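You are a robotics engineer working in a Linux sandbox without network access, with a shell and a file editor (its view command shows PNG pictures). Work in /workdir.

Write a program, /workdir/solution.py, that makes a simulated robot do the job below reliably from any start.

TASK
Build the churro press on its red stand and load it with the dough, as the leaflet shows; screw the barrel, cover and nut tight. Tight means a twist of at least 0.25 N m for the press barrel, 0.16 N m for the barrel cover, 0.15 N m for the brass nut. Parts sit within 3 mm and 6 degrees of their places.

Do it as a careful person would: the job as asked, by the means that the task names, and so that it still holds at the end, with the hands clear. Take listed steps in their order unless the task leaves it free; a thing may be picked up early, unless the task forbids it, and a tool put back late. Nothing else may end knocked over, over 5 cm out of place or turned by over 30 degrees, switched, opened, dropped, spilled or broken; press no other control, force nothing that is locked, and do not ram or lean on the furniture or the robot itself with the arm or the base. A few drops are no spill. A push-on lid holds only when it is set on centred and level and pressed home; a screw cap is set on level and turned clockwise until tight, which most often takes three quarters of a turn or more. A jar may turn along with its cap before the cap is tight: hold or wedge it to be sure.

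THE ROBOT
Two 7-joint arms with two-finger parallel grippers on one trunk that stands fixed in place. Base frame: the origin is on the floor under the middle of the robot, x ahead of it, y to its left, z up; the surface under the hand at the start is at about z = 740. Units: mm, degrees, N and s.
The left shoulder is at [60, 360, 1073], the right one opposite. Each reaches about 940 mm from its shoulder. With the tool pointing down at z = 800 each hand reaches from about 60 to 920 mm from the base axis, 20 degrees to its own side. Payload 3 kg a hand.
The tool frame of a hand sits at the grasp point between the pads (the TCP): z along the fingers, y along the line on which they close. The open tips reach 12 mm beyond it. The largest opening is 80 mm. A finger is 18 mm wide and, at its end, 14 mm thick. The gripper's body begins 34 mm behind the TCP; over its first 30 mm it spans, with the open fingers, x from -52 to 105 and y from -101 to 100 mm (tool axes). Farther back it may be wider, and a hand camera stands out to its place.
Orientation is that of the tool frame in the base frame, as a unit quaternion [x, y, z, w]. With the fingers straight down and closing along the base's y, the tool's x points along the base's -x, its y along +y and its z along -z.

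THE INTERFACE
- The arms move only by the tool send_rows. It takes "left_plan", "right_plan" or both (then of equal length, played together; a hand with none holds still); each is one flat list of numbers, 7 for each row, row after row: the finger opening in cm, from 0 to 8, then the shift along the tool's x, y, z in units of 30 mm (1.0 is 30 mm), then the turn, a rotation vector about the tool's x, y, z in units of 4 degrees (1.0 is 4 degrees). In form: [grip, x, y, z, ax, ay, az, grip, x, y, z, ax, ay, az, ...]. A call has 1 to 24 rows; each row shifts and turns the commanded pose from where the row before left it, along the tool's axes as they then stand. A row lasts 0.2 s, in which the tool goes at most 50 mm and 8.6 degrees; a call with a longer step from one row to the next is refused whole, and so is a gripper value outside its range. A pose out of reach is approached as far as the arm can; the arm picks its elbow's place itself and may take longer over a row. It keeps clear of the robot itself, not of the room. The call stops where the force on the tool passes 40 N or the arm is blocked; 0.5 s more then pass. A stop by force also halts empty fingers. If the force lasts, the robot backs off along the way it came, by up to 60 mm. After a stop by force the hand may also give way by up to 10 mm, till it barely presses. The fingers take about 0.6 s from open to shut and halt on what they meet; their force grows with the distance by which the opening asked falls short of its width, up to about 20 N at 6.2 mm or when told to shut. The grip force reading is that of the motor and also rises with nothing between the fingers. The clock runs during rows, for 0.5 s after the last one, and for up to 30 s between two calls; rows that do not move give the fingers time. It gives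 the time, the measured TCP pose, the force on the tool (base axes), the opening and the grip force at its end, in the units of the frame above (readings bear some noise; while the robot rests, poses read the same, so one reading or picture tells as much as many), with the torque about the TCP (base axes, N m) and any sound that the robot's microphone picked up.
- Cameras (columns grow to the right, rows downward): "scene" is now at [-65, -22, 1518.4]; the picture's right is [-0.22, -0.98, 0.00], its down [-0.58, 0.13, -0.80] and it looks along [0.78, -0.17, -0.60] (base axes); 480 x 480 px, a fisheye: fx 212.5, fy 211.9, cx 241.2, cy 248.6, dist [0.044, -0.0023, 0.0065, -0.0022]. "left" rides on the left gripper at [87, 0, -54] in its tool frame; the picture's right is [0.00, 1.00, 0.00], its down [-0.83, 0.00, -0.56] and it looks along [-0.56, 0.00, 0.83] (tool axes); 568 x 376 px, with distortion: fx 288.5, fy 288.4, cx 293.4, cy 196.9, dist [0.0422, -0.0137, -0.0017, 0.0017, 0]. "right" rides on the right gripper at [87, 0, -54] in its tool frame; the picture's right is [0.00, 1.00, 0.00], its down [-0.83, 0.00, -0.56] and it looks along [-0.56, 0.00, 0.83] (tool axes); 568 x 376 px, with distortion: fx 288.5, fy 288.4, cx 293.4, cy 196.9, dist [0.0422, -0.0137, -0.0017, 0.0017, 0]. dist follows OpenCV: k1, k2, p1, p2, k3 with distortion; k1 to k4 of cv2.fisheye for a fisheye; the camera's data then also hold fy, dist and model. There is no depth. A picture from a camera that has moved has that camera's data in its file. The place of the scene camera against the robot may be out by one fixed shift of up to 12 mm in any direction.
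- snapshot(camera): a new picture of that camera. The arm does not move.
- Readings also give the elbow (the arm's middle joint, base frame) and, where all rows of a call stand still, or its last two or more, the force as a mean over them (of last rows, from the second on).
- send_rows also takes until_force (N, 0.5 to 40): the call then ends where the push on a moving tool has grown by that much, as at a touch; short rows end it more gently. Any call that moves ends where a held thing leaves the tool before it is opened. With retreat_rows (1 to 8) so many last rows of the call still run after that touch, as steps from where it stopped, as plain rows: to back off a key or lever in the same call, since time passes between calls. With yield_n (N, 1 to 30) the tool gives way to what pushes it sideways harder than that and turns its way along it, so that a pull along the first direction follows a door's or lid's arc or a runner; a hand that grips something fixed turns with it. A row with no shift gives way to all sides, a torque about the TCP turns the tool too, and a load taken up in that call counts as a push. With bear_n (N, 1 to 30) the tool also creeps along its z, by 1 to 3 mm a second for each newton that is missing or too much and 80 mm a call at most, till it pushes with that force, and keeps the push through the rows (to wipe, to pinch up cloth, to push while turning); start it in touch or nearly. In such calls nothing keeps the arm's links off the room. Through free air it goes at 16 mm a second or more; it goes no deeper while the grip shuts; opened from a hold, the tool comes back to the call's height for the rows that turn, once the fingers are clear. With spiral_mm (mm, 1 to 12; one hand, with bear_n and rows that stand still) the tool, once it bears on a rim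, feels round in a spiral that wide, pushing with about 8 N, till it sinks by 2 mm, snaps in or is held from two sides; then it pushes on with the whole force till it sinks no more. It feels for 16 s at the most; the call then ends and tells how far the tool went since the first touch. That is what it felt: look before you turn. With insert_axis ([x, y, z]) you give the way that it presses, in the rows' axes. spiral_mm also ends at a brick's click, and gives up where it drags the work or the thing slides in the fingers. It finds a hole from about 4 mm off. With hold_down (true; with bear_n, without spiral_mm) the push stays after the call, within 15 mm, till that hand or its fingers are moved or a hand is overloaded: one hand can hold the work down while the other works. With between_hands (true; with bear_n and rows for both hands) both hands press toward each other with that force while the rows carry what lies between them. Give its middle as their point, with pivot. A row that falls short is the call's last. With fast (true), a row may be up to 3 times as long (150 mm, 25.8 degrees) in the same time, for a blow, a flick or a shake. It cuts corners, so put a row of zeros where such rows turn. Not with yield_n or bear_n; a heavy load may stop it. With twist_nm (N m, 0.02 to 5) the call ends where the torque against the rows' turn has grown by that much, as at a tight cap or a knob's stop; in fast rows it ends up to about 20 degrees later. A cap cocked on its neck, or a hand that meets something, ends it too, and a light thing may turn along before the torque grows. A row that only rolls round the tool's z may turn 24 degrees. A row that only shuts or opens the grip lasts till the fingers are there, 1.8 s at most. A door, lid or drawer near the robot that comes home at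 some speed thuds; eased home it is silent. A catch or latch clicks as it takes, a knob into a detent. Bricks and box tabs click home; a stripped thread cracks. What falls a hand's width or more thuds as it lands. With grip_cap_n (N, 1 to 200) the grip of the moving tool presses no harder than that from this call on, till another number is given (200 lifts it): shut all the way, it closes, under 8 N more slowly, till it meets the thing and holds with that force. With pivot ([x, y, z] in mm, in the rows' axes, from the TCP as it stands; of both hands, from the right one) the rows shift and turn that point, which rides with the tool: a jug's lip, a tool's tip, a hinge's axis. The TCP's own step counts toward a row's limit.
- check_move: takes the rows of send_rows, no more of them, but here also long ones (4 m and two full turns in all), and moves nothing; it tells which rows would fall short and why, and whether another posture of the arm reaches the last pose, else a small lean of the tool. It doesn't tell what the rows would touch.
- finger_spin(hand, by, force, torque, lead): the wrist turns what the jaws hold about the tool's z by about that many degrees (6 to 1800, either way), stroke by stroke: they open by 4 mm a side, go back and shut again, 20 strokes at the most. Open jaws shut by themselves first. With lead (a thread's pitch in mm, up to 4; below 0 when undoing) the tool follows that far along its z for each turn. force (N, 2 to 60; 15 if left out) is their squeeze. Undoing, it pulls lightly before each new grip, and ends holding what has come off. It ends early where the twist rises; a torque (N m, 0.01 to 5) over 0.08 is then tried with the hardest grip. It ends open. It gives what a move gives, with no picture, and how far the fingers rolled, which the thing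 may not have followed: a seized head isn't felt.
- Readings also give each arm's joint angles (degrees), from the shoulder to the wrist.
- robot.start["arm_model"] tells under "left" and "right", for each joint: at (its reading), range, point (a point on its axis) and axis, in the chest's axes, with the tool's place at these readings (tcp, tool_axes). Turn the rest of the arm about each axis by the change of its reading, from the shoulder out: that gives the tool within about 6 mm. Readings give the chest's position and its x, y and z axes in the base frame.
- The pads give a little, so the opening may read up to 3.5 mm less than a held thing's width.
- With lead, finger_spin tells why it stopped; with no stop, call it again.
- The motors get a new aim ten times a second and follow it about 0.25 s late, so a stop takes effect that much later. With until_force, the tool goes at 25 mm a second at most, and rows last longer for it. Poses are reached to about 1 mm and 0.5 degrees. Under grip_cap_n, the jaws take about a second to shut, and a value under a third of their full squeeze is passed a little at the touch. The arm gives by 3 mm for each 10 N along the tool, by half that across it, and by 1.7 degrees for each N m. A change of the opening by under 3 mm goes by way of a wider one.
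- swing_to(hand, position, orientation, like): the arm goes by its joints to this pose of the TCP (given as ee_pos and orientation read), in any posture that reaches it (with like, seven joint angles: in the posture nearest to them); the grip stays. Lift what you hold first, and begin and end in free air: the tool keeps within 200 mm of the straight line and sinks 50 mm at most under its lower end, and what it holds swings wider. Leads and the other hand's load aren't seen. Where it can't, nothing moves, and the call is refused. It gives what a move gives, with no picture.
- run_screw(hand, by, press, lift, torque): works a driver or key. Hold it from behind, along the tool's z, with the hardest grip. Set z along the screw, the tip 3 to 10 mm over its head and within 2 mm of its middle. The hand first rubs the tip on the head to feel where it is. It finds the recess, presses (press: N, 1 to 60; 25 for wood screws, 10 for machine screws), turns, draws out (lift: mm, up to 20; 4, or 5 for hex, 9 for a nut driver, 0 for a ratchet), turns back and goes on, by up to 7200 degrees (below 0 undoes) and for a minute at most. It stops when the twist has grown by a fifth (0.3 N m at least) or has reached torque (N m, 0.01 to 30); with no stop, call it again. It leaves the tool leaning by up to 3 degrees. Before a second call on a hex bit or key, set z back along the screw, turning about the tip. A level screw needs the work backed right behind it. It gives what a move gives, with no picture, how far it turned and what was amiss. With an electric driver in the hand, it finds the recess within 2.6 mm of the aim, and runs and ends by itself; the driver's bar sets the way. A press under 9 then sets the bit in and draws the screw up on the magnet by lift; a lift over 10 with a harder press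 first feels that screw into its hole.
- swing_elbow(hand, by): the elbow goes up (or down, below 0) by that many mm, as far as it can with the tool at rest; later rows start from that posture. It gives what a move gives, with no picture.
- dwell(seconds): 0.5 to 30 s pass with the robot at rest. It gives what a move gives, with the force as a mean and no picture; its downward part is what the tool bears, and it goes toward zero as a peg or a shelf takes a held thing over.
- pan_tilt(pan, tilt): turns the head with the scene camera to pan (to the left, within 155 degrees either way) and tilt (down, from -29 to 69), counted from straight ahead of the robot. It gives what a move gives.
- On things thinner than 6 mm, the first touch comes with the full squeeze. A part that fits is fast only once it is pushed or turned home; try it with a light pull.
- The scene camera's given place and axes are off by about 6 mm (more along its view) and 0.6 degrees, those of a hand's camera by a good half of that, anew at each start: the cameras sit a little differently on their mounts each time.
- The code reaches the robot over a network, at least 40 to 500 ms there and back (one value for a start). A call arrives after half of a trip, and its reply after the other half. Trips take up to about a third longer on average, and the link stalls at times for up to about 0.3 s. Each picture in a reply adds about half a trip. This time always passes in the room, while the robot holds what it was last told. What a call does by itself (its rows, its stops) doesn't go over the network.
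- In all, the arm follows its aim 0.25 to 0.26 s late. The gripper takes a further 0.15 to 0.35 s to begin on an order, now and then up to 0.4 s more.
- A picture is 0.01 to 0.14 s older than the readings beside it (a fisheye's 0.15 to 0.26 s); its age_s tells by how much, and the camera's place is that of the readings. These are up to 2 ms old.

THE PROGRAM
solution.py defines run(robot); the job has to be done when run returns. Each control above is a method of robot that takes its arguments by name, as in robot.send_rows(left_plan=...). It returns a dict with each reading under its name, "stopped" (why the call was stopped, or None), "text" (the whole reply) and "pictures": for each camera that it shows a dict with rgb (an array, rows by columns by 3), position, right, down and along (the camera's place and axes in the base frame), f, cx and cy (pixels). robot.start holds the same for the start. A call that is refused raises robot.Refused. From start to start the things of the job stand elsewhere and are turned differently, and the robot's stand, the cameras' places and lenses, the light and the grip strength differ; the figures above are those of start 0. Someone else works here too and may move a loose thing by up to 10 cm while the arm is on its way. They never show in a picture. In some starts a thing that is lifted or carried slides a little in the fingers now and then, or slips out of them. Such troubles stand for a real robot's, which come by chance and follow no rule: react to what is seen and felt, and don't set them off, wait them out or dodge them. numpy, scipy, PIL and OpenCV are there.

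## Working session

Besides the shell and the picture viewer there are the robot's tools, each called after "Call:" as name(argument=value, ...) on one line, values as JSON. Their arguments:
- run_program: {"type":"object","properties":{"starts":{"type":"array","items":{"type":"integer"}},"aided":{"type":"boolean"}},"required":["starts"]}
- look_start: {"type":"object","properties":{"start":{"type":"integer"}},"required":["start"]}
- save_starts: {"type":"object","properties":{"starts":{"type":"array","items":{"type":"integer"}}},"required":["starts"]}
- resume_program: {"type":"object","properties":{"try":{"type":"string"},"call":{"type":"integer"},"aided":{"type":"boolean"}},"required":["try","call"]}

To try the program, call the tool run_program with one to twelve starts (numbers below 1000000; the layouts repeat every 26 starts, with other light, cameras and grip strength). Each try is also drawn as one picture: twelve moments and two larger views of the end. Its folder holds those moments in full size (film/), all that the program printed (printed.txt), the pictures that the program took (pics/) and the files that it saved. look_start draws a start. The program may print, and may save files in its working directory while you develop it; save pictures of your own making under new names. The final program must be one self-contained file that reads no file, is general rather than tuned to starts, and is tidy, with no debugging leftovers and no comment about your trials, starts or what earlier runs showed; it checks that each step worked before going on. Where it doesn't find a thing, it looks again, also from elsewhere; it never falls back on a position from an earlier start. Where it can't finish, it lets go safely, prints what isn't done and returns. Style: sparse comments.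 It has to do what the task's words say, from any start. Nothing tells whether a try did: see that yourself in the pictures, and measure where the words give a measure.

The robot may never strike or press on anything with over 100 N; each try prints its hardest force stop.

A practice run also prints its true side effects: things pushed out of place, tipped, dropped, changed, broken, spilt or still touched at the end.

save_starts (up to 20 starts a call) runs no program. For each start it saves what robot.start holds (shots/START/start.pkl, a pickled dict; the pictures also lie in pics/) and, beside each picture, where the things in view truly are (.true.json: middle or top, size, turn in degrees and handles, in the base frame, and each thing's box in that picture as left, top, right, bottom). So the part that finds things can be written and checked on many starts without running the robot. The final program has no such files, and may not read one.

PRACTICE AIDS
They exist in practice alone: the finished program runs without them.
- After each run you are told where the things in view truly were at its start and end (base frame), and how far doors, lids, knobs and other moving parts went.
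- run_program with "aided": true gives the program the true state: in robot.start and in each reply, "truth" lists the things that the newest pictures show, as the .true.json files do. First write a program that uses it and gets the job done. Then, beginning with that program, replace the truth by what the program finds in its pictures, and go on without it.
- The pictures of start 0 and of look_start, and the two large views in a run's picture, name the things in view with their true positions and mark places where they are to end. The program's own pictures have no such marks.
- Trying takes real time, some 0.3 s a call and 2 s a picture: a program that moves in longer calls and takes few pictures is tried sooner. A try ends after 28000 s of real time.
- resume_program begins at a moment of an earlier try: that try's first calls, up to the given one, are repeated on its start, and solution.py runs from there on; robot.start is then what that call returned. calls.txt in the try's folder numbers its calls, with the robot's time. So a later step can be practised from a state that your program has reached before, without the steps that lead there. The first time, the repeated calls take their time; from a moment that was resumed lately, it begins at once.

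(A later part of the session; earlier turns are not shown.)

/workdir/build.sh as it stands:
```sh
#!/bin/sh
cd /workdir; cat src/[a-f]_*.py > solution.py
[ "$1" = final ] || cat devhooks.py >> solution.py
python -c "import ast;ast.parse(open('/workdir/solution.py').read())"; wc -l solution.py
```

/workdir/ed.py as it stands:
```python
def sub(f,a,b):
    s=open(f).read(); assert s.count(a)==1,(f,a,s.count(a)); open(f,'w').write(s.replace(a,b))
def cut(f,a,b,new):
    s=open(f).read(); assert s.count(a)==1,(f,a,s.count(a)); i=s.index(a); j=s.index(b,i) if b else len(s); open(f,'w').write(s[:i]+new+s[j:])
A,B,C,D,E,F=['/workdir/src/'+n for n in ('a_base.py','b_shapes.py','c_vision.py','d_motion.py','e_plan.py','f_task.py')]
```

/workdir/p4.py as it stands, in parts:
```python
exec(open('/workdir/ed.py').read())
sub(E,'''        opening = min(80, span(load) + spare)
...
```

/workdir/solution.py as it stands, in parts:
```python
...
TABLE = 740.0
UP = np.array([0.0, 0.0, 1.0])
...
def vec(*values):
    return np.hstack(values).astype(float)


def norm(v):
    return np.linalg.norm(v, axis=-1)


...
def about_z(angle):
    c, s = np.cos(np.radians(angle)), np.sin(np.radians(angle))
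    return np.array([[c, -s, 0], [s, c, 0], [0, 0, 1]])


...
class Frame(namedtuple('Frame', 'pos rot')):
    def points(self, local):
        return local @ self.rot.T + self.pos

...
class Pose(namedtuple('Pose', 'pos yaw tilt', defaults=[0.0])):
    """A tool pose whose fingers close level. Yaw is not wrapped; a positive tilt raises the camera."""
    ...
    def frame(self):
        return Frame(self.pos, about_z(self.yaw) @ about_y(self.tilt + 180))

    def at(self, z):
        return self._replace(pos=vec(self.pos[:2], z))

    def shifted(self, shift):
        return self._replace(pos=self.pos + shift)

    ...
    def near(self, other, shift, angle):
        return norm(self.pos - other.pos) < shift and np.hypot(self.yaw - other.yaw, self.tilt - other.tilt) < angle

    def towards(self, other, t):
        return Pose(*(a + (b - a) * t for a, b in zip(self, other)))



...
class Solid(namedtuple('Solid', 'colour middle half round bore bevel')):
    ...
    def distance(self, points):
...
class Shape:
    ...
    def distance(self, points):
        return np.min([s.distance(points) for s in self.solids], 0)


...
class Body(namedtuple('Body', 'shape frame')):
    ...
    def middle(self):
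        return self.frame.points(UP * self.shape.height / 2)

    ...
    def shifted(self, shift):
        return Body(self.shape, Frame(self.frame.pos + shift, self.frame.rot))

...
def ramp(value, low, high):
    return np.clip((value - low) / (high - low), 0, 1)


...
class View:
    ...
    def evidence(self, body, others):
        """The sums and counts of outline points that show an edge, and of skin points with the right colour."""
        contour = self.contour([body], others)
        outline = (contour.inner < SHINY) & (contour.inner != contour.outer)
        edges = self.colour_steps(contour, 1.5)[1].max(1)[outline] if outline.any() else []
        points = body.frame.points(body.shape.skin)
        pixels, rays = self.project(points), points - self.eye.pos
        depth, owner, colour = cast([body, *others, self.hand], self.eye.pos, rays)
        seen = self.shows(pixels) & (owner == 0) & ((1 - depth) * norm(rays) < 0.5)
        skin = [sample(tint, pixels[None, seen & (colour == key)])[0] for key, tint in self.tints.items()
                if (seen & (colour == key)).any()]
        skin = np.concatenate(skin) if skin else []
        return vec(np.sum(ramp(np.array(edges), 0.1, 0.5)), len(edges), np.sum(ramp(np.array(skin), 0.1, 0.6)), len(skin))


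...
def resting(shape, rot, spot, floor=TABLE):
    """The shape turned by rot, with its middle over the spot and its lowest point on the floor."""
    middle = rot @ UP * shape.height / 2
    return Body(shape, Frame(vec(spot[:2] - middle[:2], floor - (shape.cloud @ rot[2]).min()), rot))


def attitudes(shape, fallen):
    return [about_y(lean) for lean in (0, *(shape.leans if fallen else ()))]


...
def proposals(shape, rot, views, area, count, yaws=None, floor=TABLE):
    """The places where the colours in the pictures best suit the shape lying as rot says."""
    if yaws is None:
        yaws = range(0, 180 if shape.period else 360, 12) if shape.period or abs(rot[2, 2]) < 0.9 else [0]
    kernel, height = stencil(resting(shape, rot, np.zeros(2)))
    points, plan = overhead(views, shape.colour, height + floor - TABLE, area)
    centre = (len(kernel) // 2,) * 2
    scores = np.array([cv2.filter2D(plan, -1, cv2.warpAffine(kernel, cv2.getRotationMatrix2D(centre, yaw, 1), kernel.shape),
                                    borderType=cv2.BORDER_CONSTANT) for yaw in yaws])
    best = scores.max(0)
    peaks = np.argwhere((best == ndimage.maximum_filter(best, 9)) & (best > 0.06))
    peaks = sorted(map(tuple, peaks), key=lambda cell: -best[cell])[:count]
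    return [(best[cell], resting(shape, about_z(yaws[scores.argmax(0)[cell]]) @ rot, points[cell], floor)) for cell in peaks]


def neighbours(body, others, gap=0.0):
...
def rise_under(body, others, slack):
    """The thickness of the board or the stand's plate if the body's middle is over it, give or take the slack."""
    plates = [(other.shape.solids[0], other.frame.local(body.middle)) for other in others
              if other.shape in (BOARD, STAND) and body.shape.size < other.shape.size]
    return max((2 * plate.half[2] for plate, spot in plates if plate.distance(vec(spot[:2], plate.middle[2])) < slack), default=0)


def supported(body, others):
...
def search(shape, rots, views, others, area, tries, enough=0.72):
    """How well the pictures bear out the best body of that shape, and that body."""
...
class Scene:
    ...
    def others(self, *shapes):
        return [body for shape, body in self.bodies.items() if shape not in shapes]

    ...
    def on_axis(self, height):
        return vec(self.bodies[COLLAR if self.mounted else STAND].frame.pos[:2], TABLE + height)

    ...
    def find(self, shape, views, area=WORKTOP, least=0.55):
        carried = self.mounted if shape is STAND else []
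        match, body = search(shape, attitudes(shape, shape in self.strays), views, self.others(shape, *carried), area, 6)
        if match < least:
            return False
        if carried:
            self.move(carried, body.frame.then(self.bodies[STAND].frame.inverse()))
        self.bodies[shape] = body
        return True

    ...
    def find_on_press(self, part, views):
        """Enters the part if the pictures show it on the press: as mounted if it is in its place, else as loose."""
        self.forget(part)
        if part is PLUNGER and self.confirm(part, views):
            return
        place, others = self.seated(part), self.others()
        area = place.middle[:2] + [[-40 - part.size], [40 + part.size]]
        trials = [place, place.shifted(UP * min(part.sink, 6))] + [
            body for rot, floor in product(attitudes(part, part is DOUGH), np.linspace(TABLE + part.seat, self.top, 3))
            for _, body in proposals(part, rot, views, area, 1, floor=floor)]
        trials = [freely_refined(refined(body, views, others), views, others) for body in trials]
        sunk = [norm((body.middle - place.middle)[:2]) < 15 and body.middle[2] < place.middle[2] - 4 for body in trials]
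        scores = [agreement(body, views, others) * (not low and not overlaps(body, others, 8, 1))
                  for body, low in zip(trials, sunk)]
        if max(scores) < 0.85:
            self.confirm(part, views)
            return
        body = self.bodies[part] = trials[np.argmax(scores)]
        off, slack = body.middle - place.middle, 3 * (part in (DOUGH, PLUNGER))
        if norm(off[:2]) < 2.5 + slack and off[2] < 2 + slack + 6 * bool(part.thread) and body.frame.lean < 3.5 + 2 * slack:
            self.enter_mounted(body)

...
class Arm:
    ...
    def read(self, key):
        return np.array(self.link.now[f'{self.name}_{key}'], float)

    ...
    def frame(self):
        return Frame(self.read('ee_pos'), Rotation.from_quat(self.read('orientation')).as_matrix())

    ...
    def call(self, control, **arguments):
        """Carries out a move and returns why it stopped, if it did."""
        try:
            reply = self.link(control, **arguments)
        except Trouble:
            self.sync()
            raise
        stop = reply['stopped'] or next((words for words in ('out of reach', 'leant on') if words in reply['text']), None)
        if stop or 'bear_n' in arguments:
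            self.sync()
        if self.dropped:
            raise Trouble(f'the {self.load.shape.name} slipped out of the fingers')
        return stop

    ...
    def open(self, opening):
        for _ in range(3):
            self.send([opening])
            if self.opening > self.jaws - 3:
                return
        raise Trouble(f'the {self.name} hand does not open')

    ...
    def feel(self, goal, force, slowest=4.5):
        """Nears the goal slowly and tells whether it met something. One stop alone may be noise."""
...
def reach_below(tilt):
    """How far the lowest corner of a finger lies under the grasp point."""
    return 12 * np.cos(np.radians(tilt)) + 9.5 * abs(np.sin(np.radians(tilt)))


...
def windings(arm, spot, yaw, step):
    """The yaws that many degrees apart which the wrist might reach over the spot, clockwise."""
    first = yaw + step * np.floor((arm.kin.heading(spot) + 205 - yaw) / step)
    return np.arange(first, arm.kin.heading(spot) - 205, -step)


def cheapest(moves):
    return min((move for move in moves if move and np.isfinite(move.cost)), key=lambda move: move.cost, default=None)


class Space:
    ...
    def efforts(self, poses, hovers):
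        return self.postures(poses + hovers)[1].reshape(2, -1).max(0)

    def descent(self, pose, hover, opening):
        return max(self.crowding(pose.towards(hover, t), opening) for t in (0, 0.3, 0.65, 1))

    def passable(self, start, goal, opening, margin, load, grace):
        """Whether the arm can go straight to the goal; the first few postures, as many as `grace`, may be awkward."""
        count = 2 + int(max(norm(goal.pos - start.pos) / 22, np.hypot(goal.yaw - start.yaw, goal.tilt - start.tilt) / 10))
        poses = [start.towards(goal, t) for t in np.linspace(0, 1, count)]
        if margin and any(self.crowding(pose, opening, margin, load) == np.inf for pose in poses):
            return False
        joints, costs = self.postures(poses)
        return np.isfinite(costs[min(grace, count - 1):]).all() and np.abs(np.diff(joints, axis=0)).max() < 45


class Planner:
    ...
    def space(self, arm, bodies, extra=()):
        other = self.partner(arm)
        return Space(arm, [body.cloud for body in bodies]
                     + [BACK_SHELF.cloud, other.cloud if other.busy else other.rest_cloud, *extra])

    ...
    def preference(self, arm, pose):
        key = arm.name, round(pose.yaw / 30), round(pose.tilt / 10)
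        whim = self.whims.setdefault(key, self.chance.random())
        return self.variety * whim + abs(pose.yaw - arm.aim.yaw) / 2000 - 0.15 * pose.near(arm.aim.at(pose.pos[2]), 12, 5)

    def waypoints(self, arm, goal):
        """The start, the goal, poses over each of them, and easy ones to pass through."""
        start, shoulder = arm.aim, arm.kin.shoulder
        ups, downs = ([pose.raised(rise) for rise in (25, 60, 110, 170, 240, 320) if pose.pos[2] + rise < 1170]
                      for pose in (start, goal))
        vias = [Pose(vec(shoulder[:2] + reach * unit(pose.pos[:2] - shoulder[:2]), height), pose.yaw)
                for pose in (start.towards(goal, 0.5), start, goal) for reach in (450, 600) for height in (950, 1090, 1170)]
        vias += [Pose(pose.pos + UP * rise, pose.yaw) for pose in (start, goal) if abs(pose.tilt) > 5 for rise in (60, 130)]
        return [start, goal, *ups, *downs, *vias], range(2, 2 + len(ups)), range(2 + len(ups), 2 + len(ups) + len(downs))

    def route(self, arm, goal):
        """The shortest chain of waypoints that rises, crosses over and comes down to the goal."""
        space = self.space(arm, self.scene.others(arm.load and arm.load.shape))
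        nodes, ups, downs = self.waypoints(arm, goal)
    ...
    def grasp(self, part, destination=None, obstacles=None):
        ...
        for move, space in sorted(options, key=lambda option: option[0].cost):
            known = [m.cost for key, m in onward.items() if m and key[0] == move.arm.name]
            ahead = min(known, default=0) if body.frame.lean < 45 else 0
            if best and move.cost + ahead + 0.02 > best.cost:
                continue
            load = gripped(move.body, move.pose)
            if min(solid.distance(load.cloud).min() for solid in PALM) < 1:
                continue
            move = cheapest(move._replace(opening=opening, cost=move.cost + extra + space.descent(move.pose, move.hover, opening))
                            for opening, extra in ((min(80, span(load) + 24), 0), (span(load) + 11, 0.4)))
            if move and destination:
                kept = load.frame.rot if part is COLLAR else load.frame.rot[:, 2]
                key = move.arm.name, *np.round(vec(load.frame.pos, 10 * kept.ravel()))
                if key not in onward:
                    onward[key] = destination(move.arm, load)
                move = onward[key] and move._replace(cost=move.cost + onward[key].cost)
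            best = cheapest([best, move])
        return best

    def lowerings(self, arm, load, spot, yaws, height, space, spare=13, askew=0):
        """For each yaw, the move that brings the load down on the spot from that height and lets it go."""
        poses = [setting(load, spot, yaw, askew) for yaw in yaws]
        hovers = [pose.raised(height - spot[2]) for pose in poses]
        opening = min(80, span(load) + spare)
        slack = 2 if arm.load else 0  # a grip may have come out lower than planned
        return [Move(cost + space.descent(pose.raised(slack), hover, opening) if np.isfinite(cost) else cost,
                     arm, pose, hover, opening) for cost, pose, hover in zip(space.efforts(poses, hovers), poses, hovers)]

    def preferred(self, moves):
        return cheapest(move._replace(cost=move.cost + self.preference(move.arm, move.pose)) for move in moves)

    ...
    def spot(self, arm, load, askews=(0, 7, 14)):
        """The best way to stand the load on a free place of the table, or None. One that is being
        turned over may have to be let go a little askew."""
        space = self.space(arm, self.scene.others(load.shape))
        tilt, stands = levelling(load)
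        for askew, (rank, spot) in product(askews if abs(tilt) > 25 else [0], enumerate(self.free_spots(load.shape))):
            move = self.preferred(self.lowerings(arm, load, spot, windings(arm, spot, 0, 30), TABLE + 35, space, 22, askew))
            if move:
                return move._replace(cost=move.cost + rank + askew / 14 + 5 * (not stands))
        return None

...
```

```bash
cd /workdir && cat src/f_task.py
```

```text
# ---------------------------------------------------------------- the job

VIEWPOINTS = [[(430, 440, 1120, 0, 15), (430, 130, 1120, 0, 15), (660, 90, 1080, 25, 0), (680, 470, 1080, -35, 0)],
              [(380, 300, 1080, 50, 10), (520, 60, 1090, -50, 20), (700, 200, 1080, -90, 10), (640, 520, 1060, 40, 15)],
              [(330, 420, 1000, -60, 20), (380, 60, 1080, 70, 25), (700, 60, 1080, 80, 25), (740, 400, 1040, 0, 20)]]
SLIDE = 6.5  # a load that stops this little short of its seat has slid down in the fingers


class Job:
    def __init__(self, robot):
        self.link = Link(robot)
        self.arms = [Arm(self.link, name) for name in ('left', 'right')]
        self.cameras = {arm.name: Camera() for arm in self.arms}
        self.scene = Scene()
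        self.plan = Planner(self.scene, self.arms)
        self.done = []

    # Getting about and looking

    def at_press(self, pos):
        return STAND in self.scene.bodies and norm(pos[:2] - self.scene.on_axis(0)[:2]) < 70

    def park(self, arm):
        if not arm.aim.near(arm.rest, 10, 5):
            arm.move(*self.plan.route(arm, arm.rest), speed=45)
            arm.arrive()

    def travel(self, arm, goal):
        other = self.plan.partner(arm)
        if not other.busy:
            self.park(other)
        if arm.aim.near(goal, 10, 8):
            arm.move(goal)
        else:
            arm.move(*self.plan.route(arm, goal), speed=30 if arm.load else 45)
        arm.arrive()

    def photograph(self, arm):
        picture = self.link('snapshot', camera=arm.name)['pictures'][arm.name]
        view = View(self.cameras[arm.name], picture, arm.frame, arm.opening)
        if arm.load:
            self.watch_load(arm, view)
        return view

    def watch_load(self, arm, view):
        part = arm.load.shape
        shifted = part not in (NOZZLE, NUT) and self.scene.shifted_load(arm.held, view)
        self.scene.bodies[part] = shifted or arm.held
        if shifted:
            arm.load = shifted.moved(arm.frame.inverse())
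            raise Trouble(f'the {part.name} has shifted in the fingers')

    def photographs(self, arm, poses):
        """Pictures from those of the poses that the arm can get to."""
        views = []
        for pose in poses:
            try:
                self.travel(arm, pose)
            except Trouble:
                continue
            views.append(self.photograph(arm))
        return views

    def look_around(self, above):
        """Pictures from several sides of what lies under that point."""
        arms = sorted(self.arms, key=lambda arm: norm(arm.aim.pos - above))
        for rise, back, arm in product((0, 80, 200), (0, 45, 90), arms):
            arm.jaws, heading = 80.0, arm.kin.heading(above)
            poses = self.plan.vacant(arm, [Pose(above + about_z(heading) @ [-back, 0, rise], heading + yaw)
                                           for yaw in (100 - back / 3, 0, back / 3 - 100)])
            if len(poses) > 1 and len(views := self.photographs(arm, poses)) > 1:
                return views
        raise Trouble('no hand can take a close look')

    def scan(self, viewpoints, views):
        for arm in self.arms:
            arm.jaws = 80.0
            views += self.photographs(arm, [Pose(vec(x, arm.side * y, z), arm.side * yaw, tilt)
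                                            for x, y, z, yaw, tilt in viewpoints])
        self.scene.find_all(views)

    def survey(self):
        """Looks over the table, from new places each time, until everything is found."""
        views = []
        for viewpoints in VIEWPOINTS:
            self.scan(viewpoints, views)
            if not self.scene.lost:
                return views
        raise Trouble('not found: ' + ', '.join(shape.name for shape in self.scene.lost))

    def get_bearings(self):
        views = self.survey()
        self.scene.calibrate(views)
        above = self.scene.on_axis(170)
        for arm in reversed(self.arms):
            heading = arm.kin.heading(above)
            views += self.photographs(arm, [Pose(above, heading + arm.side * yaw) for yaw in (-110, -20, 70)])
        self.scene.calibrate(views)

    def look(self, arm, wanted):
        """Updates the scene from where the hand is; `wanted` is a loose part or the stand."""
        scene, view = self.scene, self.photograph(arm)
        if wanted is STAND and not scene.track_press(view):
            raise Trouble('the stand is not where it was')
        if wanted in scene.loose and not scene.track(wanted, view):
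            scene.forget(wanted)
            raise Trouble(f'the {wanted.name} is not where it was')
        scene.notice_changes(view, wanted, arm.load and arm.load.shape)

    def approach(self, choose, wanted):
        """Hovers over the chosen place until a look from there no longer changes the choice."""
        last = None
        for looks in range(6):
            move = choose()
            if not move:
                raise Trouble('no hand can get there')
            if last and move.arm is last.arm and move.hover.near(last.hover, 7, 8):
                return move
            if looks > 2 and norm(move.pose.pos - last.pose.pos) < 3:
                return last
            if not move.arm.load:
                move.arm.jaws = move.opening
            self.travel(move.arm, move.hover)
            self.look(move.arm, wanted)
            last = move
        raise Trouble('things keep moving')

    # Picking up and setting down

    def close_on(self, move, body):
        arm = move.arm
        arm.jaws = move.opening
        arm.settle(move.hover)
        if arm.feel(move.pose, force=7) and arm.aim.pos[2] > move.pose.pos[2] + 2:
            raise Trouble(f'the fingers met something on the way to the {body.shape.name}')
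        self.shut(arm, body)

    def shut(self, arm, body):
        arm.play([0])
        if not -4.5 < arm.opening - span(gripped(body, arm.aim)) < 4:
            raise Trouble(f'the fingers closed on {arm.opening:.0f} mm instead of on the {body.shape.name}')

    def take(self, part, destination):
        move = self.approach(lambda: self.plan.grasp(part, destination), part)
        arm = move.arm
        self.close_on(move, move.body)
        arm.load = gripped(move.body, arm.pose)
        arm.move(move.pose.raised(6), move.hover)
        return arm

    def let_go(self, arm, opening, height):
        if arm.load:
            self.scene.bodies[arm.load.shape] = arm.held
        arm.load, arm.busy = None, False
        arm.open(opening)
        arm.rise(height)

    def put_down(self, arm):
        part = arm.load.shape
        move = self.approach(lambda: self.plan.spot(arm, arm.load, (0, 7, 14, 19, 26, 45, 90)), None)
        arm.move(move.hover)
        arm.feel(move.pose.raised(-4), force=4, slowest=2)
        if arm.pose.pos[2] > move.pose.pos[2] + max(13, part.height - part.tips):
            raise Trouble(f'something lies where the {part.name} was to be put')
        self.let_go(arm, move.opening, arm.held.cloud[:, 2].max() + 30)
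        body = self.scene.bodies[part]
        self.scene.bodies[part] = resting(part, about_z(body.frame.yaw) if body.frame.lean < 45 else body.frame.rot, body.middle)

    def set_aside(self, part):
        self.put_down(self.take(part, self.plan.spot))

    def make_room(self):
        for part in self.scene.loose:
            if self.plan.shut_in(part):
                self.free(part)
                if self.plan.shut_in(part):
                    self.set_aside(part)

    def rake(self, part):
        move = self.approach(lambda: self.plan.raking(part), part)
        arm = move.arm
        arm.settle(move.hover)
        if arm.feel(move.pose, force=5) or arm.feel(move.pose.shifted(move.body.middle - self.scene.bodies[part].middle), force=8):
            raise Trouble(f'the fingers met something while drawing the {part.name} nearer')
        self.scene.bodies[part] = move.body
        arm.move(arm.aim.at(move.hover.pos[2]))

    def free(self, part):
        for _ in range(5):
            if self.plan.grasp(part, self.plan.spot):
                return
            out_of_reach = not self.plan.grasp(part, None, self.scene.others(*self.scene.loose))
            if out_of_reach and self.plan.raking(part):
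                self.rake(part)
            elif blocker := self.plan.blocker(part):
                self.set_aside(blocker)
        raise Trouble(f'no hand can get at the {part.name}')

    # Mounting

    def lower(self, move):
        """Lowers the load onto its seat, feeling for the way in, and tells whether it got there."""
        arm, part = move.arm, move.arm.load.shape
        square = 13 * (part is HANDLE)
        deepest = move.pose.pos[2] - {DOUGH: 0, PLUNGER: 12}.get(part, 4)

        def gap():
            return arm.held.frame.pos[2] - TABLE - part.seat

        arm.settle(move.hover.raised(-10))
        for _ in range(3):
            if not arm.feel(arm.aim.at(deepest), force=4, slowest=1.2) and part is PLUNGER:
                self.scene.forget(DOUGH)
                raise Trouble('the plunger meets no dough in the barrel')
            stuck = gap()
            if stuck < SLIDE + square:
                break
            self.photograph(arm)
            arm.bear_down([arm.aim] * 4, 6, spiral_mm=3.5)
            if gap() > stuck - 2 or norm(arm.aim.pos[:2] - move.pose.pos[:2]) > 6:
                return False
        while SLIDE < gap() < SLIDE + square and arm.aim.yaw > move.end_yaw + 5:
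            arm.bear_down(line(arm.aim, arm.aim._replace(yaw=max(move.end_yaw, arm.aim.yaw - 30)), spin=1.5), 4)
        if part in (NOZZLE, BARREL, COVER) and 1.2 < gap() < SLIDE:
            arm.wiggle()
            arm.feel(arm.aim.at(deepest), force=4, slowest=1.2)
        return gap() < SLIDE

    def insert(self, arm):
        part = arm.load.shape
        for _ in range(2):
            move = self.approach(lambda: self.plan.seat(arm, arm.load), STAND)
            if self.lower(move):
                break
            arm.move(arm.aim.at(move.hover.pos[2]), speed=12)
        else:
            raise Trouble(f'the {part.name} does not go into its place')
        if part.thread:
            self.scene.enter_mounted(arm.held)
            arm.load = None
            arm.move(arm.aim._replace(tilt=move.pose.tilt))
            self.stroke(arm, part, move.end_yaw)
        else:
            self.let_go(arm, move.opening, max(self.scene.top, TABLE + part.seat + part.height) + 50)
            self.check(arm, part)

    def check(self, arm, part):
        view = self.photograph(arm)
        self.scene.track_press(view)
        if not self.scene.confirm(part, [view]) and not self.inspect(part):
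            raise Trouble(f'the {part.name} does not show in its place')

    def inspect(self, part):
        """Looks for the part on the press, and tells whether it is in its place."""
        self.scene.bodies.setdefault(part, self.scene.seated(part))
        views = self.look_around(self.scene.on_axis(max(self.scene.top - TABLE, part.seat + part.height) + 65))
        self.scene.track_press(views[0])
        self.scene.find_on_press(part, views)
        return part in self.scene.mounted

    def examine(self, part):
        body = self.scene.bodies[part]
        if part in self.scene.strays and part.leans and body.cloud[:, 2].min() < TABLE + 20:
            self.scene.examine(part, self.look_around(vec(body.middle[:2], body.cloud[:, 2].max() + 50)))

    def mount(self, part):
        if part in (COLLAR, BARREL):
            self.make_room()
        for _ in range(5):
            self.examine(part)
            if self.plan.grasp(part, self.plan.seat):
                break
            self.free(part)
            if not self.plan.grasp(part, self.plan.seat):
                self.set_aside(part)
                self.plan.vary(self.plan.variety + 0.25)
        self.insert(self.take(part, self.plan.seat))

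    # Screwing

    def wind_up(self, arm, part, end_yaw):
        """Turns on in small steps while the thread resists, and tells whether the part got tight:
        well over the mark at once, or a little over it for long, as when the pads slip."""
        twists, tight = [], part.thread.twist
        while arm.aim.yaw > end_yaw - 6:
            arm.play([arm.aim._replace(yaw=arm.aim.yaw - 2.5)])
            twists.append(arm.read('wrist_torque')[2])
            for steps, last, spare in (2, 2, 0.14), (14, 10, 0.03):
                if len(twists) >= steps and np.mean(twists[-last:]) > tight + spare:
                    print(f'{part.name}: tight at {np.mean(twists[-last:]):.2f} N m')
                    return True
            if len(twists) > 3 and max(twists[-3:]) < 0.6 * tight:
                break
        return False

    def stroke(self, arm, part, end_yaw):
        """Pushes on the gripped part and turns it clockwise to that yaw. Tells whether it got tight."""
        pitch, _, stop, speed, push = part.thread
        self.scene.enter_mounted(self.scene.bodies[part].shifted(-UP * pitch * (arm.aim.yaw - end_yaw) / 360))
        while arm.aim.yaw > end_yaw + 3:
            start = arm.aim.raised(-push)
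            end = start._replace(yaw=end_yaw).raised(-pitch * (start.yaw - end_yaw) / 360)
            if not arm.send([start, *roll(start, end, speed)[:-1], end.raised(push)], twist_nm=stop):
                break
            arm.move(arm.aim._replace(tilt=start.tilt))
            if self.wind_up(arm, part, end_yaw):
                return True
            push = 0
        return False

    def turning_pose(self, move, part):
        """Where to grip a part for a stroke: as high as it stands on its thread, and clear of what lies under it."""
        lead = part.thread.pitch * (move.pose.yaw - move.end_yaw) / 360
        underside = max(self.scene.bodies[part].frame.pos[2], TABLE + part.seat - part.sink + lead)
        return move.pose._replace(pos=vec(self.scene.on_axis(0)[:2], underside + part.tips + reach_below(move.pose.tilt) + 1))

    def grip_to_turn(self, part, least=30):
        """Grips a mounted part at the start of a stroke and returns the move."""
        move = self.plan.screwing(part, least=least)
        if not move:
            raise Trouble(f'no hand can turn the {part.name}')
        arm = move.arm
        if move.end_yaw - 25 < arm.aim.yaw < move.pose.yaw + 25 and arm.aim._replace(yaw=move.pose.yaw).near(move.pose, 14, 3):
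            self.regrip(move, part)
            return move
        self.clear_press()
        arm.jaws = move.opening
        self.travel(arm, move.hover)
        self.look(arm, STAND)
        pose = self.turning_pose(move, part)
        self.close_on(move._replace(pose=pose, hover=pose.at(move.hover.pos[2])), self.scene.bodies[part])
        return move

    def regrip(self, move, part):
        """Winds the opened hand back round the part and grips it again."""
        arm, pose = move.arm, self.turning_pose(move, part)
        centred = pose._replace(yaw=arm.aim.yaw)
        arm.play([move.opening, centred, *roll(centred, pose, 22)])
        arm.arrive()
        self.shut(arm, self.scene.bodies[part])

    def clear_press(self):
        for arm in self.arms:
            if not arm.busy and self.at_press(arm.aim.pos):
                self.let_go(arm, max(arm.jaws, arm.opening + 13), self.scene.top + 40)

    def screw(self, part, most, least=30):
        """Turns a mounted part by at most that many degrees. Returns the arm and whether it got tight."""
        move, turned = self.grip_to_turn(part, least), 0
        while not self.stroke(move.arm, part, move.end_yaw):
            turned += move.pose.yaw - move.end_yaw
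            if turned >= most:
                return move.arm, False
            self.regrip(move, part)
        return move.arm, True

    def tighten(self, part):
        arm, tight = self.screw(part, 360 * (part.sink / part.thread.pitch + 2))
        self.clear_press()
        if not tight:
            raise Trouble(f'the {part.name} does not get tight')
        self.check(arm, part)

    def turn_handle(self, yaw, within):
        """Turns the handle to that yaw by the nut, which takes it along once it has run down."""
        for _ in range(12):
            move = self.grip_to_turn(NUT)
            arm = move.arm
            for _ in range(2):
                self.scene.bodies[HANDLE] = self.scene.handle_on_press([self.photograph(arm)])
                behind = (self.scene.bodies[HANDLE].frame.yaw - yaw + within) % 180 - within
                if behind < within:
                    return self.clear_press()
                arm.play(roll(arm.aim, arm.aim._replace(yaw=max(move.end_yaw, arm.aim.yaw - behind)), 7))
        raise Trouble('the handle does not turn into place')

    def tighten_nut(self):
        """The plunger turns freely, so one hand holds the handle while the other tightens the nut."""
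        run = 360 * NUT.sink / NUT.thread.pitch
        self.screw(NUT, run - 200)
        move = self.plan.steadying(self.scene.bodies[STAND].frame.yaw + np.arange(0, 180, 15))
        if not move:
            raise Trouble('no hand can hold the handle')
        self.turn_handle(move.pose.yaw, 6)
        move = self.plan.steadying([self.scene.bodies[HANDLE].frame.yaw])
        if not move:
            raise Trouble('no hand can hold the handle as it lies')
        helper = move.arm
        helper.jaws = move.opening
        self.travel(helper, move.hover)
        self.close_on(move, self.scene.bodies[HANDLE])
        helper.busy = True
        arm, tight = self.screw(NUT, run + 400, least=20)
        if tight:  # the pads slip on the nut, so it gains from being turned on
            self.screw(NUT, 90, least=20)
        self.clear_press()
        self.park(arm)
        self.let_go(helper, move.opening, move.hover.pos[2])
        if not tight:
            raise Trouble('the brass nut does not get tight')

    # Keeping going

    def free_hands(self):
        """Puts down what is held and takes the hands clear, the one that steadies the handle last."""
        for arm in sorted(self.arms, key=lambda arm: arm.busy):
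            if arm.dropped:
                self.scene.forget(arm.load.shape)
                arm.load = None
            if arm.load:
                self.put_down(arm)
            elif not arm.aim.near(arm.rest, 10, 5):
                height = self.scene.top + 40 if self.at_press(arm.aim.pos) else min(arm.aim.pos[2] + 40, 1000)
                self.let_go(arm, max(arm.jaws, arm.opening + 13), height)
            if self.plan.partner(arm).busy:
                self.park(arm)

    def recover(self, part, attempt):
        """Frees the hands and looks for what is lost. After trouble at the press the part in work is sought
        there first, but not every time, and not the dough, which hardly shows inside the barrel."""
        scene = self.scene
        press_first = attempt % 2 and part is not DOUGH and any(self.at_press(arm.aim.pos) for arm in self.arms)
        self.free_hands()
        if part in scene.bodies and self.at_press(scene.bodies[part].middle):
            scene.forget(part)
        if part in scene.lost and not press_first:
            self.scan(VIEWPOINTS[0], [])
        if part in scene.lost:
            self.inspect(part)
        if scene.lost:
            self.survey()

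    def persist(self, what, action, part=None, attempts=10):
        for attempt in range(attempts):
            try:
                if attempt:
                    self.recover(part, attempt)
                self.plan.vary(0.5 * attempt)
                return action()
            except Trouble as trouble:
                print(f'{what}: {trouble}')
        raise Trouble(f'gave up on this step: {what}')

    def step(self, part):
        for due in STEPS[:STEPS.index(part) + 1]:
            if due not in self.scene.mounted:
                self.mount(due)
        if part is NUT:
            self.tighten_nut()
        elif part.thread:
            self.tighten(part)

    def work(self):
        self.persist('finding the parts', self.get_bearings, attempts=2)
        for part in STEPS:
            self.persist(part.name, lambda: self.step(part), part)
            self.done.append(part)
        self.persist('lining up the handle', lambda: self.turn_handle(self.scene.bodies[STAND].frame.yaw, 2.5))

    def withdraw(self):
        for action in (self.free_hands, *(lambda arm=arm: self.park(arm) for arm in self.arms)):
            try:
                action()
            except Trouble as trouble:
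                print(f'withdrawing: {trouble}')


def run(robot):
    job = Job(robot)
    try:
        job.work()
        print('The press is built, loaded and screwed tight.')
    except Trouble as trouble:
        print(f'{trouble}. Not done:', ', '.join(part.name for part in STEPS
                                                 if part not in job.done or part not in job.scene.mounted))
    job.withdraw()
```

```bash
cd /workdir && rm -rf src_050 && cp -r src src_050 && cat > p5.py <<'EOF'
exec(open('/workdir/ed.py').read())
s=open(A).read().rstrip('\n')+'\n'; open(A,'w').write(s)
s=open(D).read(); open(D,'w').write('\n\n'+s.lstrip('\n'))
s=open(B).read(); open(B,'w').write('\n\n'+s.lstrip('\n'))
sub(C,"""        return vec(np.sum(ramp(np.array(edges), 0.1, 0.5)), len(edges), np.sum(ramp(np.array(skin), 0.1, 0.6)), len(skin))
""","""        return vec(ramp(np.array(edges), 0.1, 0.5).sum(), len(edges), ramp(np.array(skin), 0.1, 0.6).sum(), len(skin))
""")
sub(C,"""    scores = np.array([cv2.filter2D(plan, -1, cv2.warpAffine(kernel, cv2.getRotationMatrix2D(centre, yaw, 1), kernel.shape),
                                    borderType=cv2.BORDER_CONSTANT) for yaw in yaws])
""","""    kernels = [cv2.warpAffine(kernel, cv2.getRotationMatrix2D(centre, yaw, 1), kernel.shape) for yaw in yaws]
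    scores = np.array([cv2.filter2D(plan, -1, turned, borderType=cv2.BORDER_CONSTANT) for turned in kernels])
""")
sub(C,"""    return [(best[cell], resting(shape, about_z(yaws[scores.argmax(0)[cell]]) @ rot, points[cell], floor)) for cell in peaks]
""","""    return [(best[cell], resting(shape, about_z(yaws[scores.argmax(0)[cell]]) @ rot, points[cell], floor))
            for cell in peaks]
""")
sub(C,"""    return max((2 * plate.half[2] for plate, spot in plates if plate.distance(vec(spot[:2], plate.middle[2])) < slack), default=0)
""","""    return max((2 * plate.half[2] for plate, spot in plates if plate.distance(vec(spot[:2], plate.middle[2])) < slack),
               default=0)
""")
sub(C,"""        match, body = search(shape, attitudes(shape, shape in self.strays), views, self.others(shape, *carried), area, 6)
""","""        rots = attitudes(shape, shape in self.strays)
        match, body = search(shape, rots, views, self.others(shape, *carried), area, 6)
""")
sub(C,"""        if norm(off[:2]) < 2.5 + slack and off[2] < 2 + slack + 6 * bool(part.thread) and body.frame.lean < 3.5 + 2 * slack:
""","""        down = off[2] < 2 + slack + 6 * bool(part.thread)
        if down and norm(off[:2]) < 2.5 + slack and body.frame.lean < 3.5 + 2 * slack:
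""")
sub(D,"""        stop = reply['stopped'] or next((words for words in ('out of reach', 'leant on') if words in reply['text']), None)
""","""        stop = reply['stopped'] or next((hint for hint in ('out of reach', 'leant on') if hint in reply['text']), None)
""")
sub(E,"""        count = 2 + int(max(norm(goal.pos - start.pos) / 22, np.hypot(goal.yaw - start.yaw, goal.tilt - start.tilt) / 10))
""","""        turned = np.hypot(goal.yaw - start.yaw, goal.tilt - start.tilt)
        count = 2 + int(max(norm(goal.pos - start.pos) / 22, turned / 10))
""")
sub(E,"""        return self.variety * whim + abs(pose.yaw - arm.aim.yaw) / 2000 - 0.15 * pose.near(arm.aim.at(pose.pos[2]), 12, 5)
""","""        already_there = pose.near(arm.aim.at(pose.pos[2]), 12, 5)
        return self.variety * whim + abs(pose.yaw - arm.aim.yaw) / 2000 - 0.15 * already_there
""")
sub(E,"""                for pose in (start.towards(goal, 0.5), start, goal) for reach in (450, 600) for height in (950, 1090, 1170)]
        vias += [Pose(pose.pos + UP * rise, pose.yaw) for pose in (start, goal) if abs(pose.tilt) > 5 for rise in (60, 130)]
        return [start, goal, *ups, *downs, *vias], range(2, 2 + len(ups)), range(2 + len(ups), 2 + len(ups) + len(downs))
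""","""                for pose in (start.towards(goal, 0.5), start, goal)
                for reach in (450, 600) for height in (950, 1090, 1170)]
        vias += [Pose(pose.pos + UP * rise, pose.yaw)
                 for pose in (start, goal) if abs(pose.tilt) > 5 for rise in (60, 130)]
        split = 2 + len(ups)
        return [start, goal, *ups, *downs, *vias], range(2, split), range(split, split + len(downs))
""")
sub(E,"""            move = cheapest(move._replace(opening=opening, cost=move.cost + extra + space.descent(move.pose, move.hover, opening))
""","""            move = cheapest(move._replace(opening=opening,
                                          cost=move.cost + extra + space.descent(move.pose, move.hover, opening))
""")
sub(E,"""                     arm, pose, hover, opening) for cost, pose, hover in zip(space.efforts(poses, hovers), poses, hovers)]
""","""                     arm, pose, hover, opening)
                for cost, pose, hover in zip(space.efforts(poses, hovers), poses, hovers)]
""")
sub(E,"""            move = self.preferred(self.lowerings(arm, load, spot, windings(arm, spot, 0, 30), TABLE + 35, space, 22, askew))
""","""            yaws = windings(arm, spot, 0, 30)
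            move = self.preferred(self.lowerings(arm, load, spot, yaws, TABLE + 35, space, 22, askew))
""")
sub(F,"""        self.scene.bodies[part] = resting(part, about_z(body.frame.yaw) if body.frame.lean < 45 else body.frame.rot, body.middle)
""","""        rot = about_z(body.frame.yaw) if body.frame.lean < 45 else body.frame.rot
        self.scene.bodies[part] = resting(part, rot, body.middle)
""")
sub(F,"""        if arm.feel(move.pose, force=5) or arm.feel(move.pose.shifted(move.body.middle - self.scene.bodies[part].middle), force=8):
""","""        end = move.pose.shifted(move.body.middle - self.scene.bodies[part].middle)
        if arm.feel(move.pose, force=5) or arm.feel(end, force=8):
""")
sub(F,"""        return move.pose._replace(pos=vec(self.scene.on_axis(0)[:2], underside + part.tips + reach_below(move.pose.tilt) + 1))
""","""        height = underside + part.tips + reach_below(move.pose.tilt) + 1
        return move.pose._replace(pos=vec(self.scene.on_axis(0)[:2], height))
""")
sub(F,"""        if move.end_yaw - 25 < arm.aim.yaw < move.pose.yaw + 25 and arm.aim._replace(yaw=move.pose.yaw).near(move.pose, 14, 3):
""","""        within_stroke = move.end_yaw - 25 < arm.aim.yaw < move.pose.yaw + 25
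        if within_stroke and arm.aim._replace(yaw=move.pose.yaw).near(move.pose, 14, 3):
""")
EOF
python p5.py && awk 'length>120 {print FILENAME": "FNR": "length}' src/*.py; ./build.sh final; diff -r src_050 src | grep -c '^[<>]'; python -m pyflakes solution.py 2>&1 | head; grep -n -B3 -A3 '^# ---' solution.py | head -70
```

```text
2021 solution.py
58
python3.13: No module named pyflakes
101-        return Pose(*(a + (b - a) * t for a, b in zip(self, other)))
102-
103-
104:# ---------------------------------------------------------------- the shapes of things
105-
106-RED, ORANGE, BRASS, GREY, BROWN, CREAM, SHINY, HAND, NOTHING = range(9)
107-
--
315-        block(HAND, (76, 113), (-24, 24), (-86, -48)), tube(HAND, 100, -270, -105)]
316-
317-
318:# ---------------------------------------------------------------- seeing
319-
320-def ramp(value, low, high):
321-    return np.clip((value - low) / (high - low), 0, 1)
--
555-    return bodies
556-
557-
558:# ---------------------------------------------------------------- finding things
559-
560-CELL = 3.0
561-WORKTOP = np.array([[270.0, -690], [970, 690]])
--
909-            self.enter_mounted(body)
910-
911-
912:# ---------------------------------------------------------------- the arms
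913-
914-LINK_RADIUS = 68.0
915-
--
1171-        self.play([centre, *map(centre.shifted, offsets), centre, centre.raised(1.2)])
1172-
1173-
1174:# ---------------------------------------------------------------- planning
1175-
1176-Move = namedtuple('Move', 'cost arm pose hover opening end_yaw body', defaults=[None, None])
1177-PALM_POINTS = Shape('palm', PALM).rims[0]
--
1539-        return not self.grasp(part, None, fixed)
1540-
1541-
1542:# ---------------------------------------------------------------- the job
1543-
1544-VIEWPOINTS = [[(430, 440, 1120, 0, 15), (430, 130, 1120, 0, 15), (660, 90, 1080, 25, 0), (680, 470, 1080, -35, 0)],
1545-              [(380, 300, 1080, 50, 10), (520, 60, 1090, -50, 20), (700, 200, 1080, -90, 10), (640, 520, 1060, 40, 15)],
```

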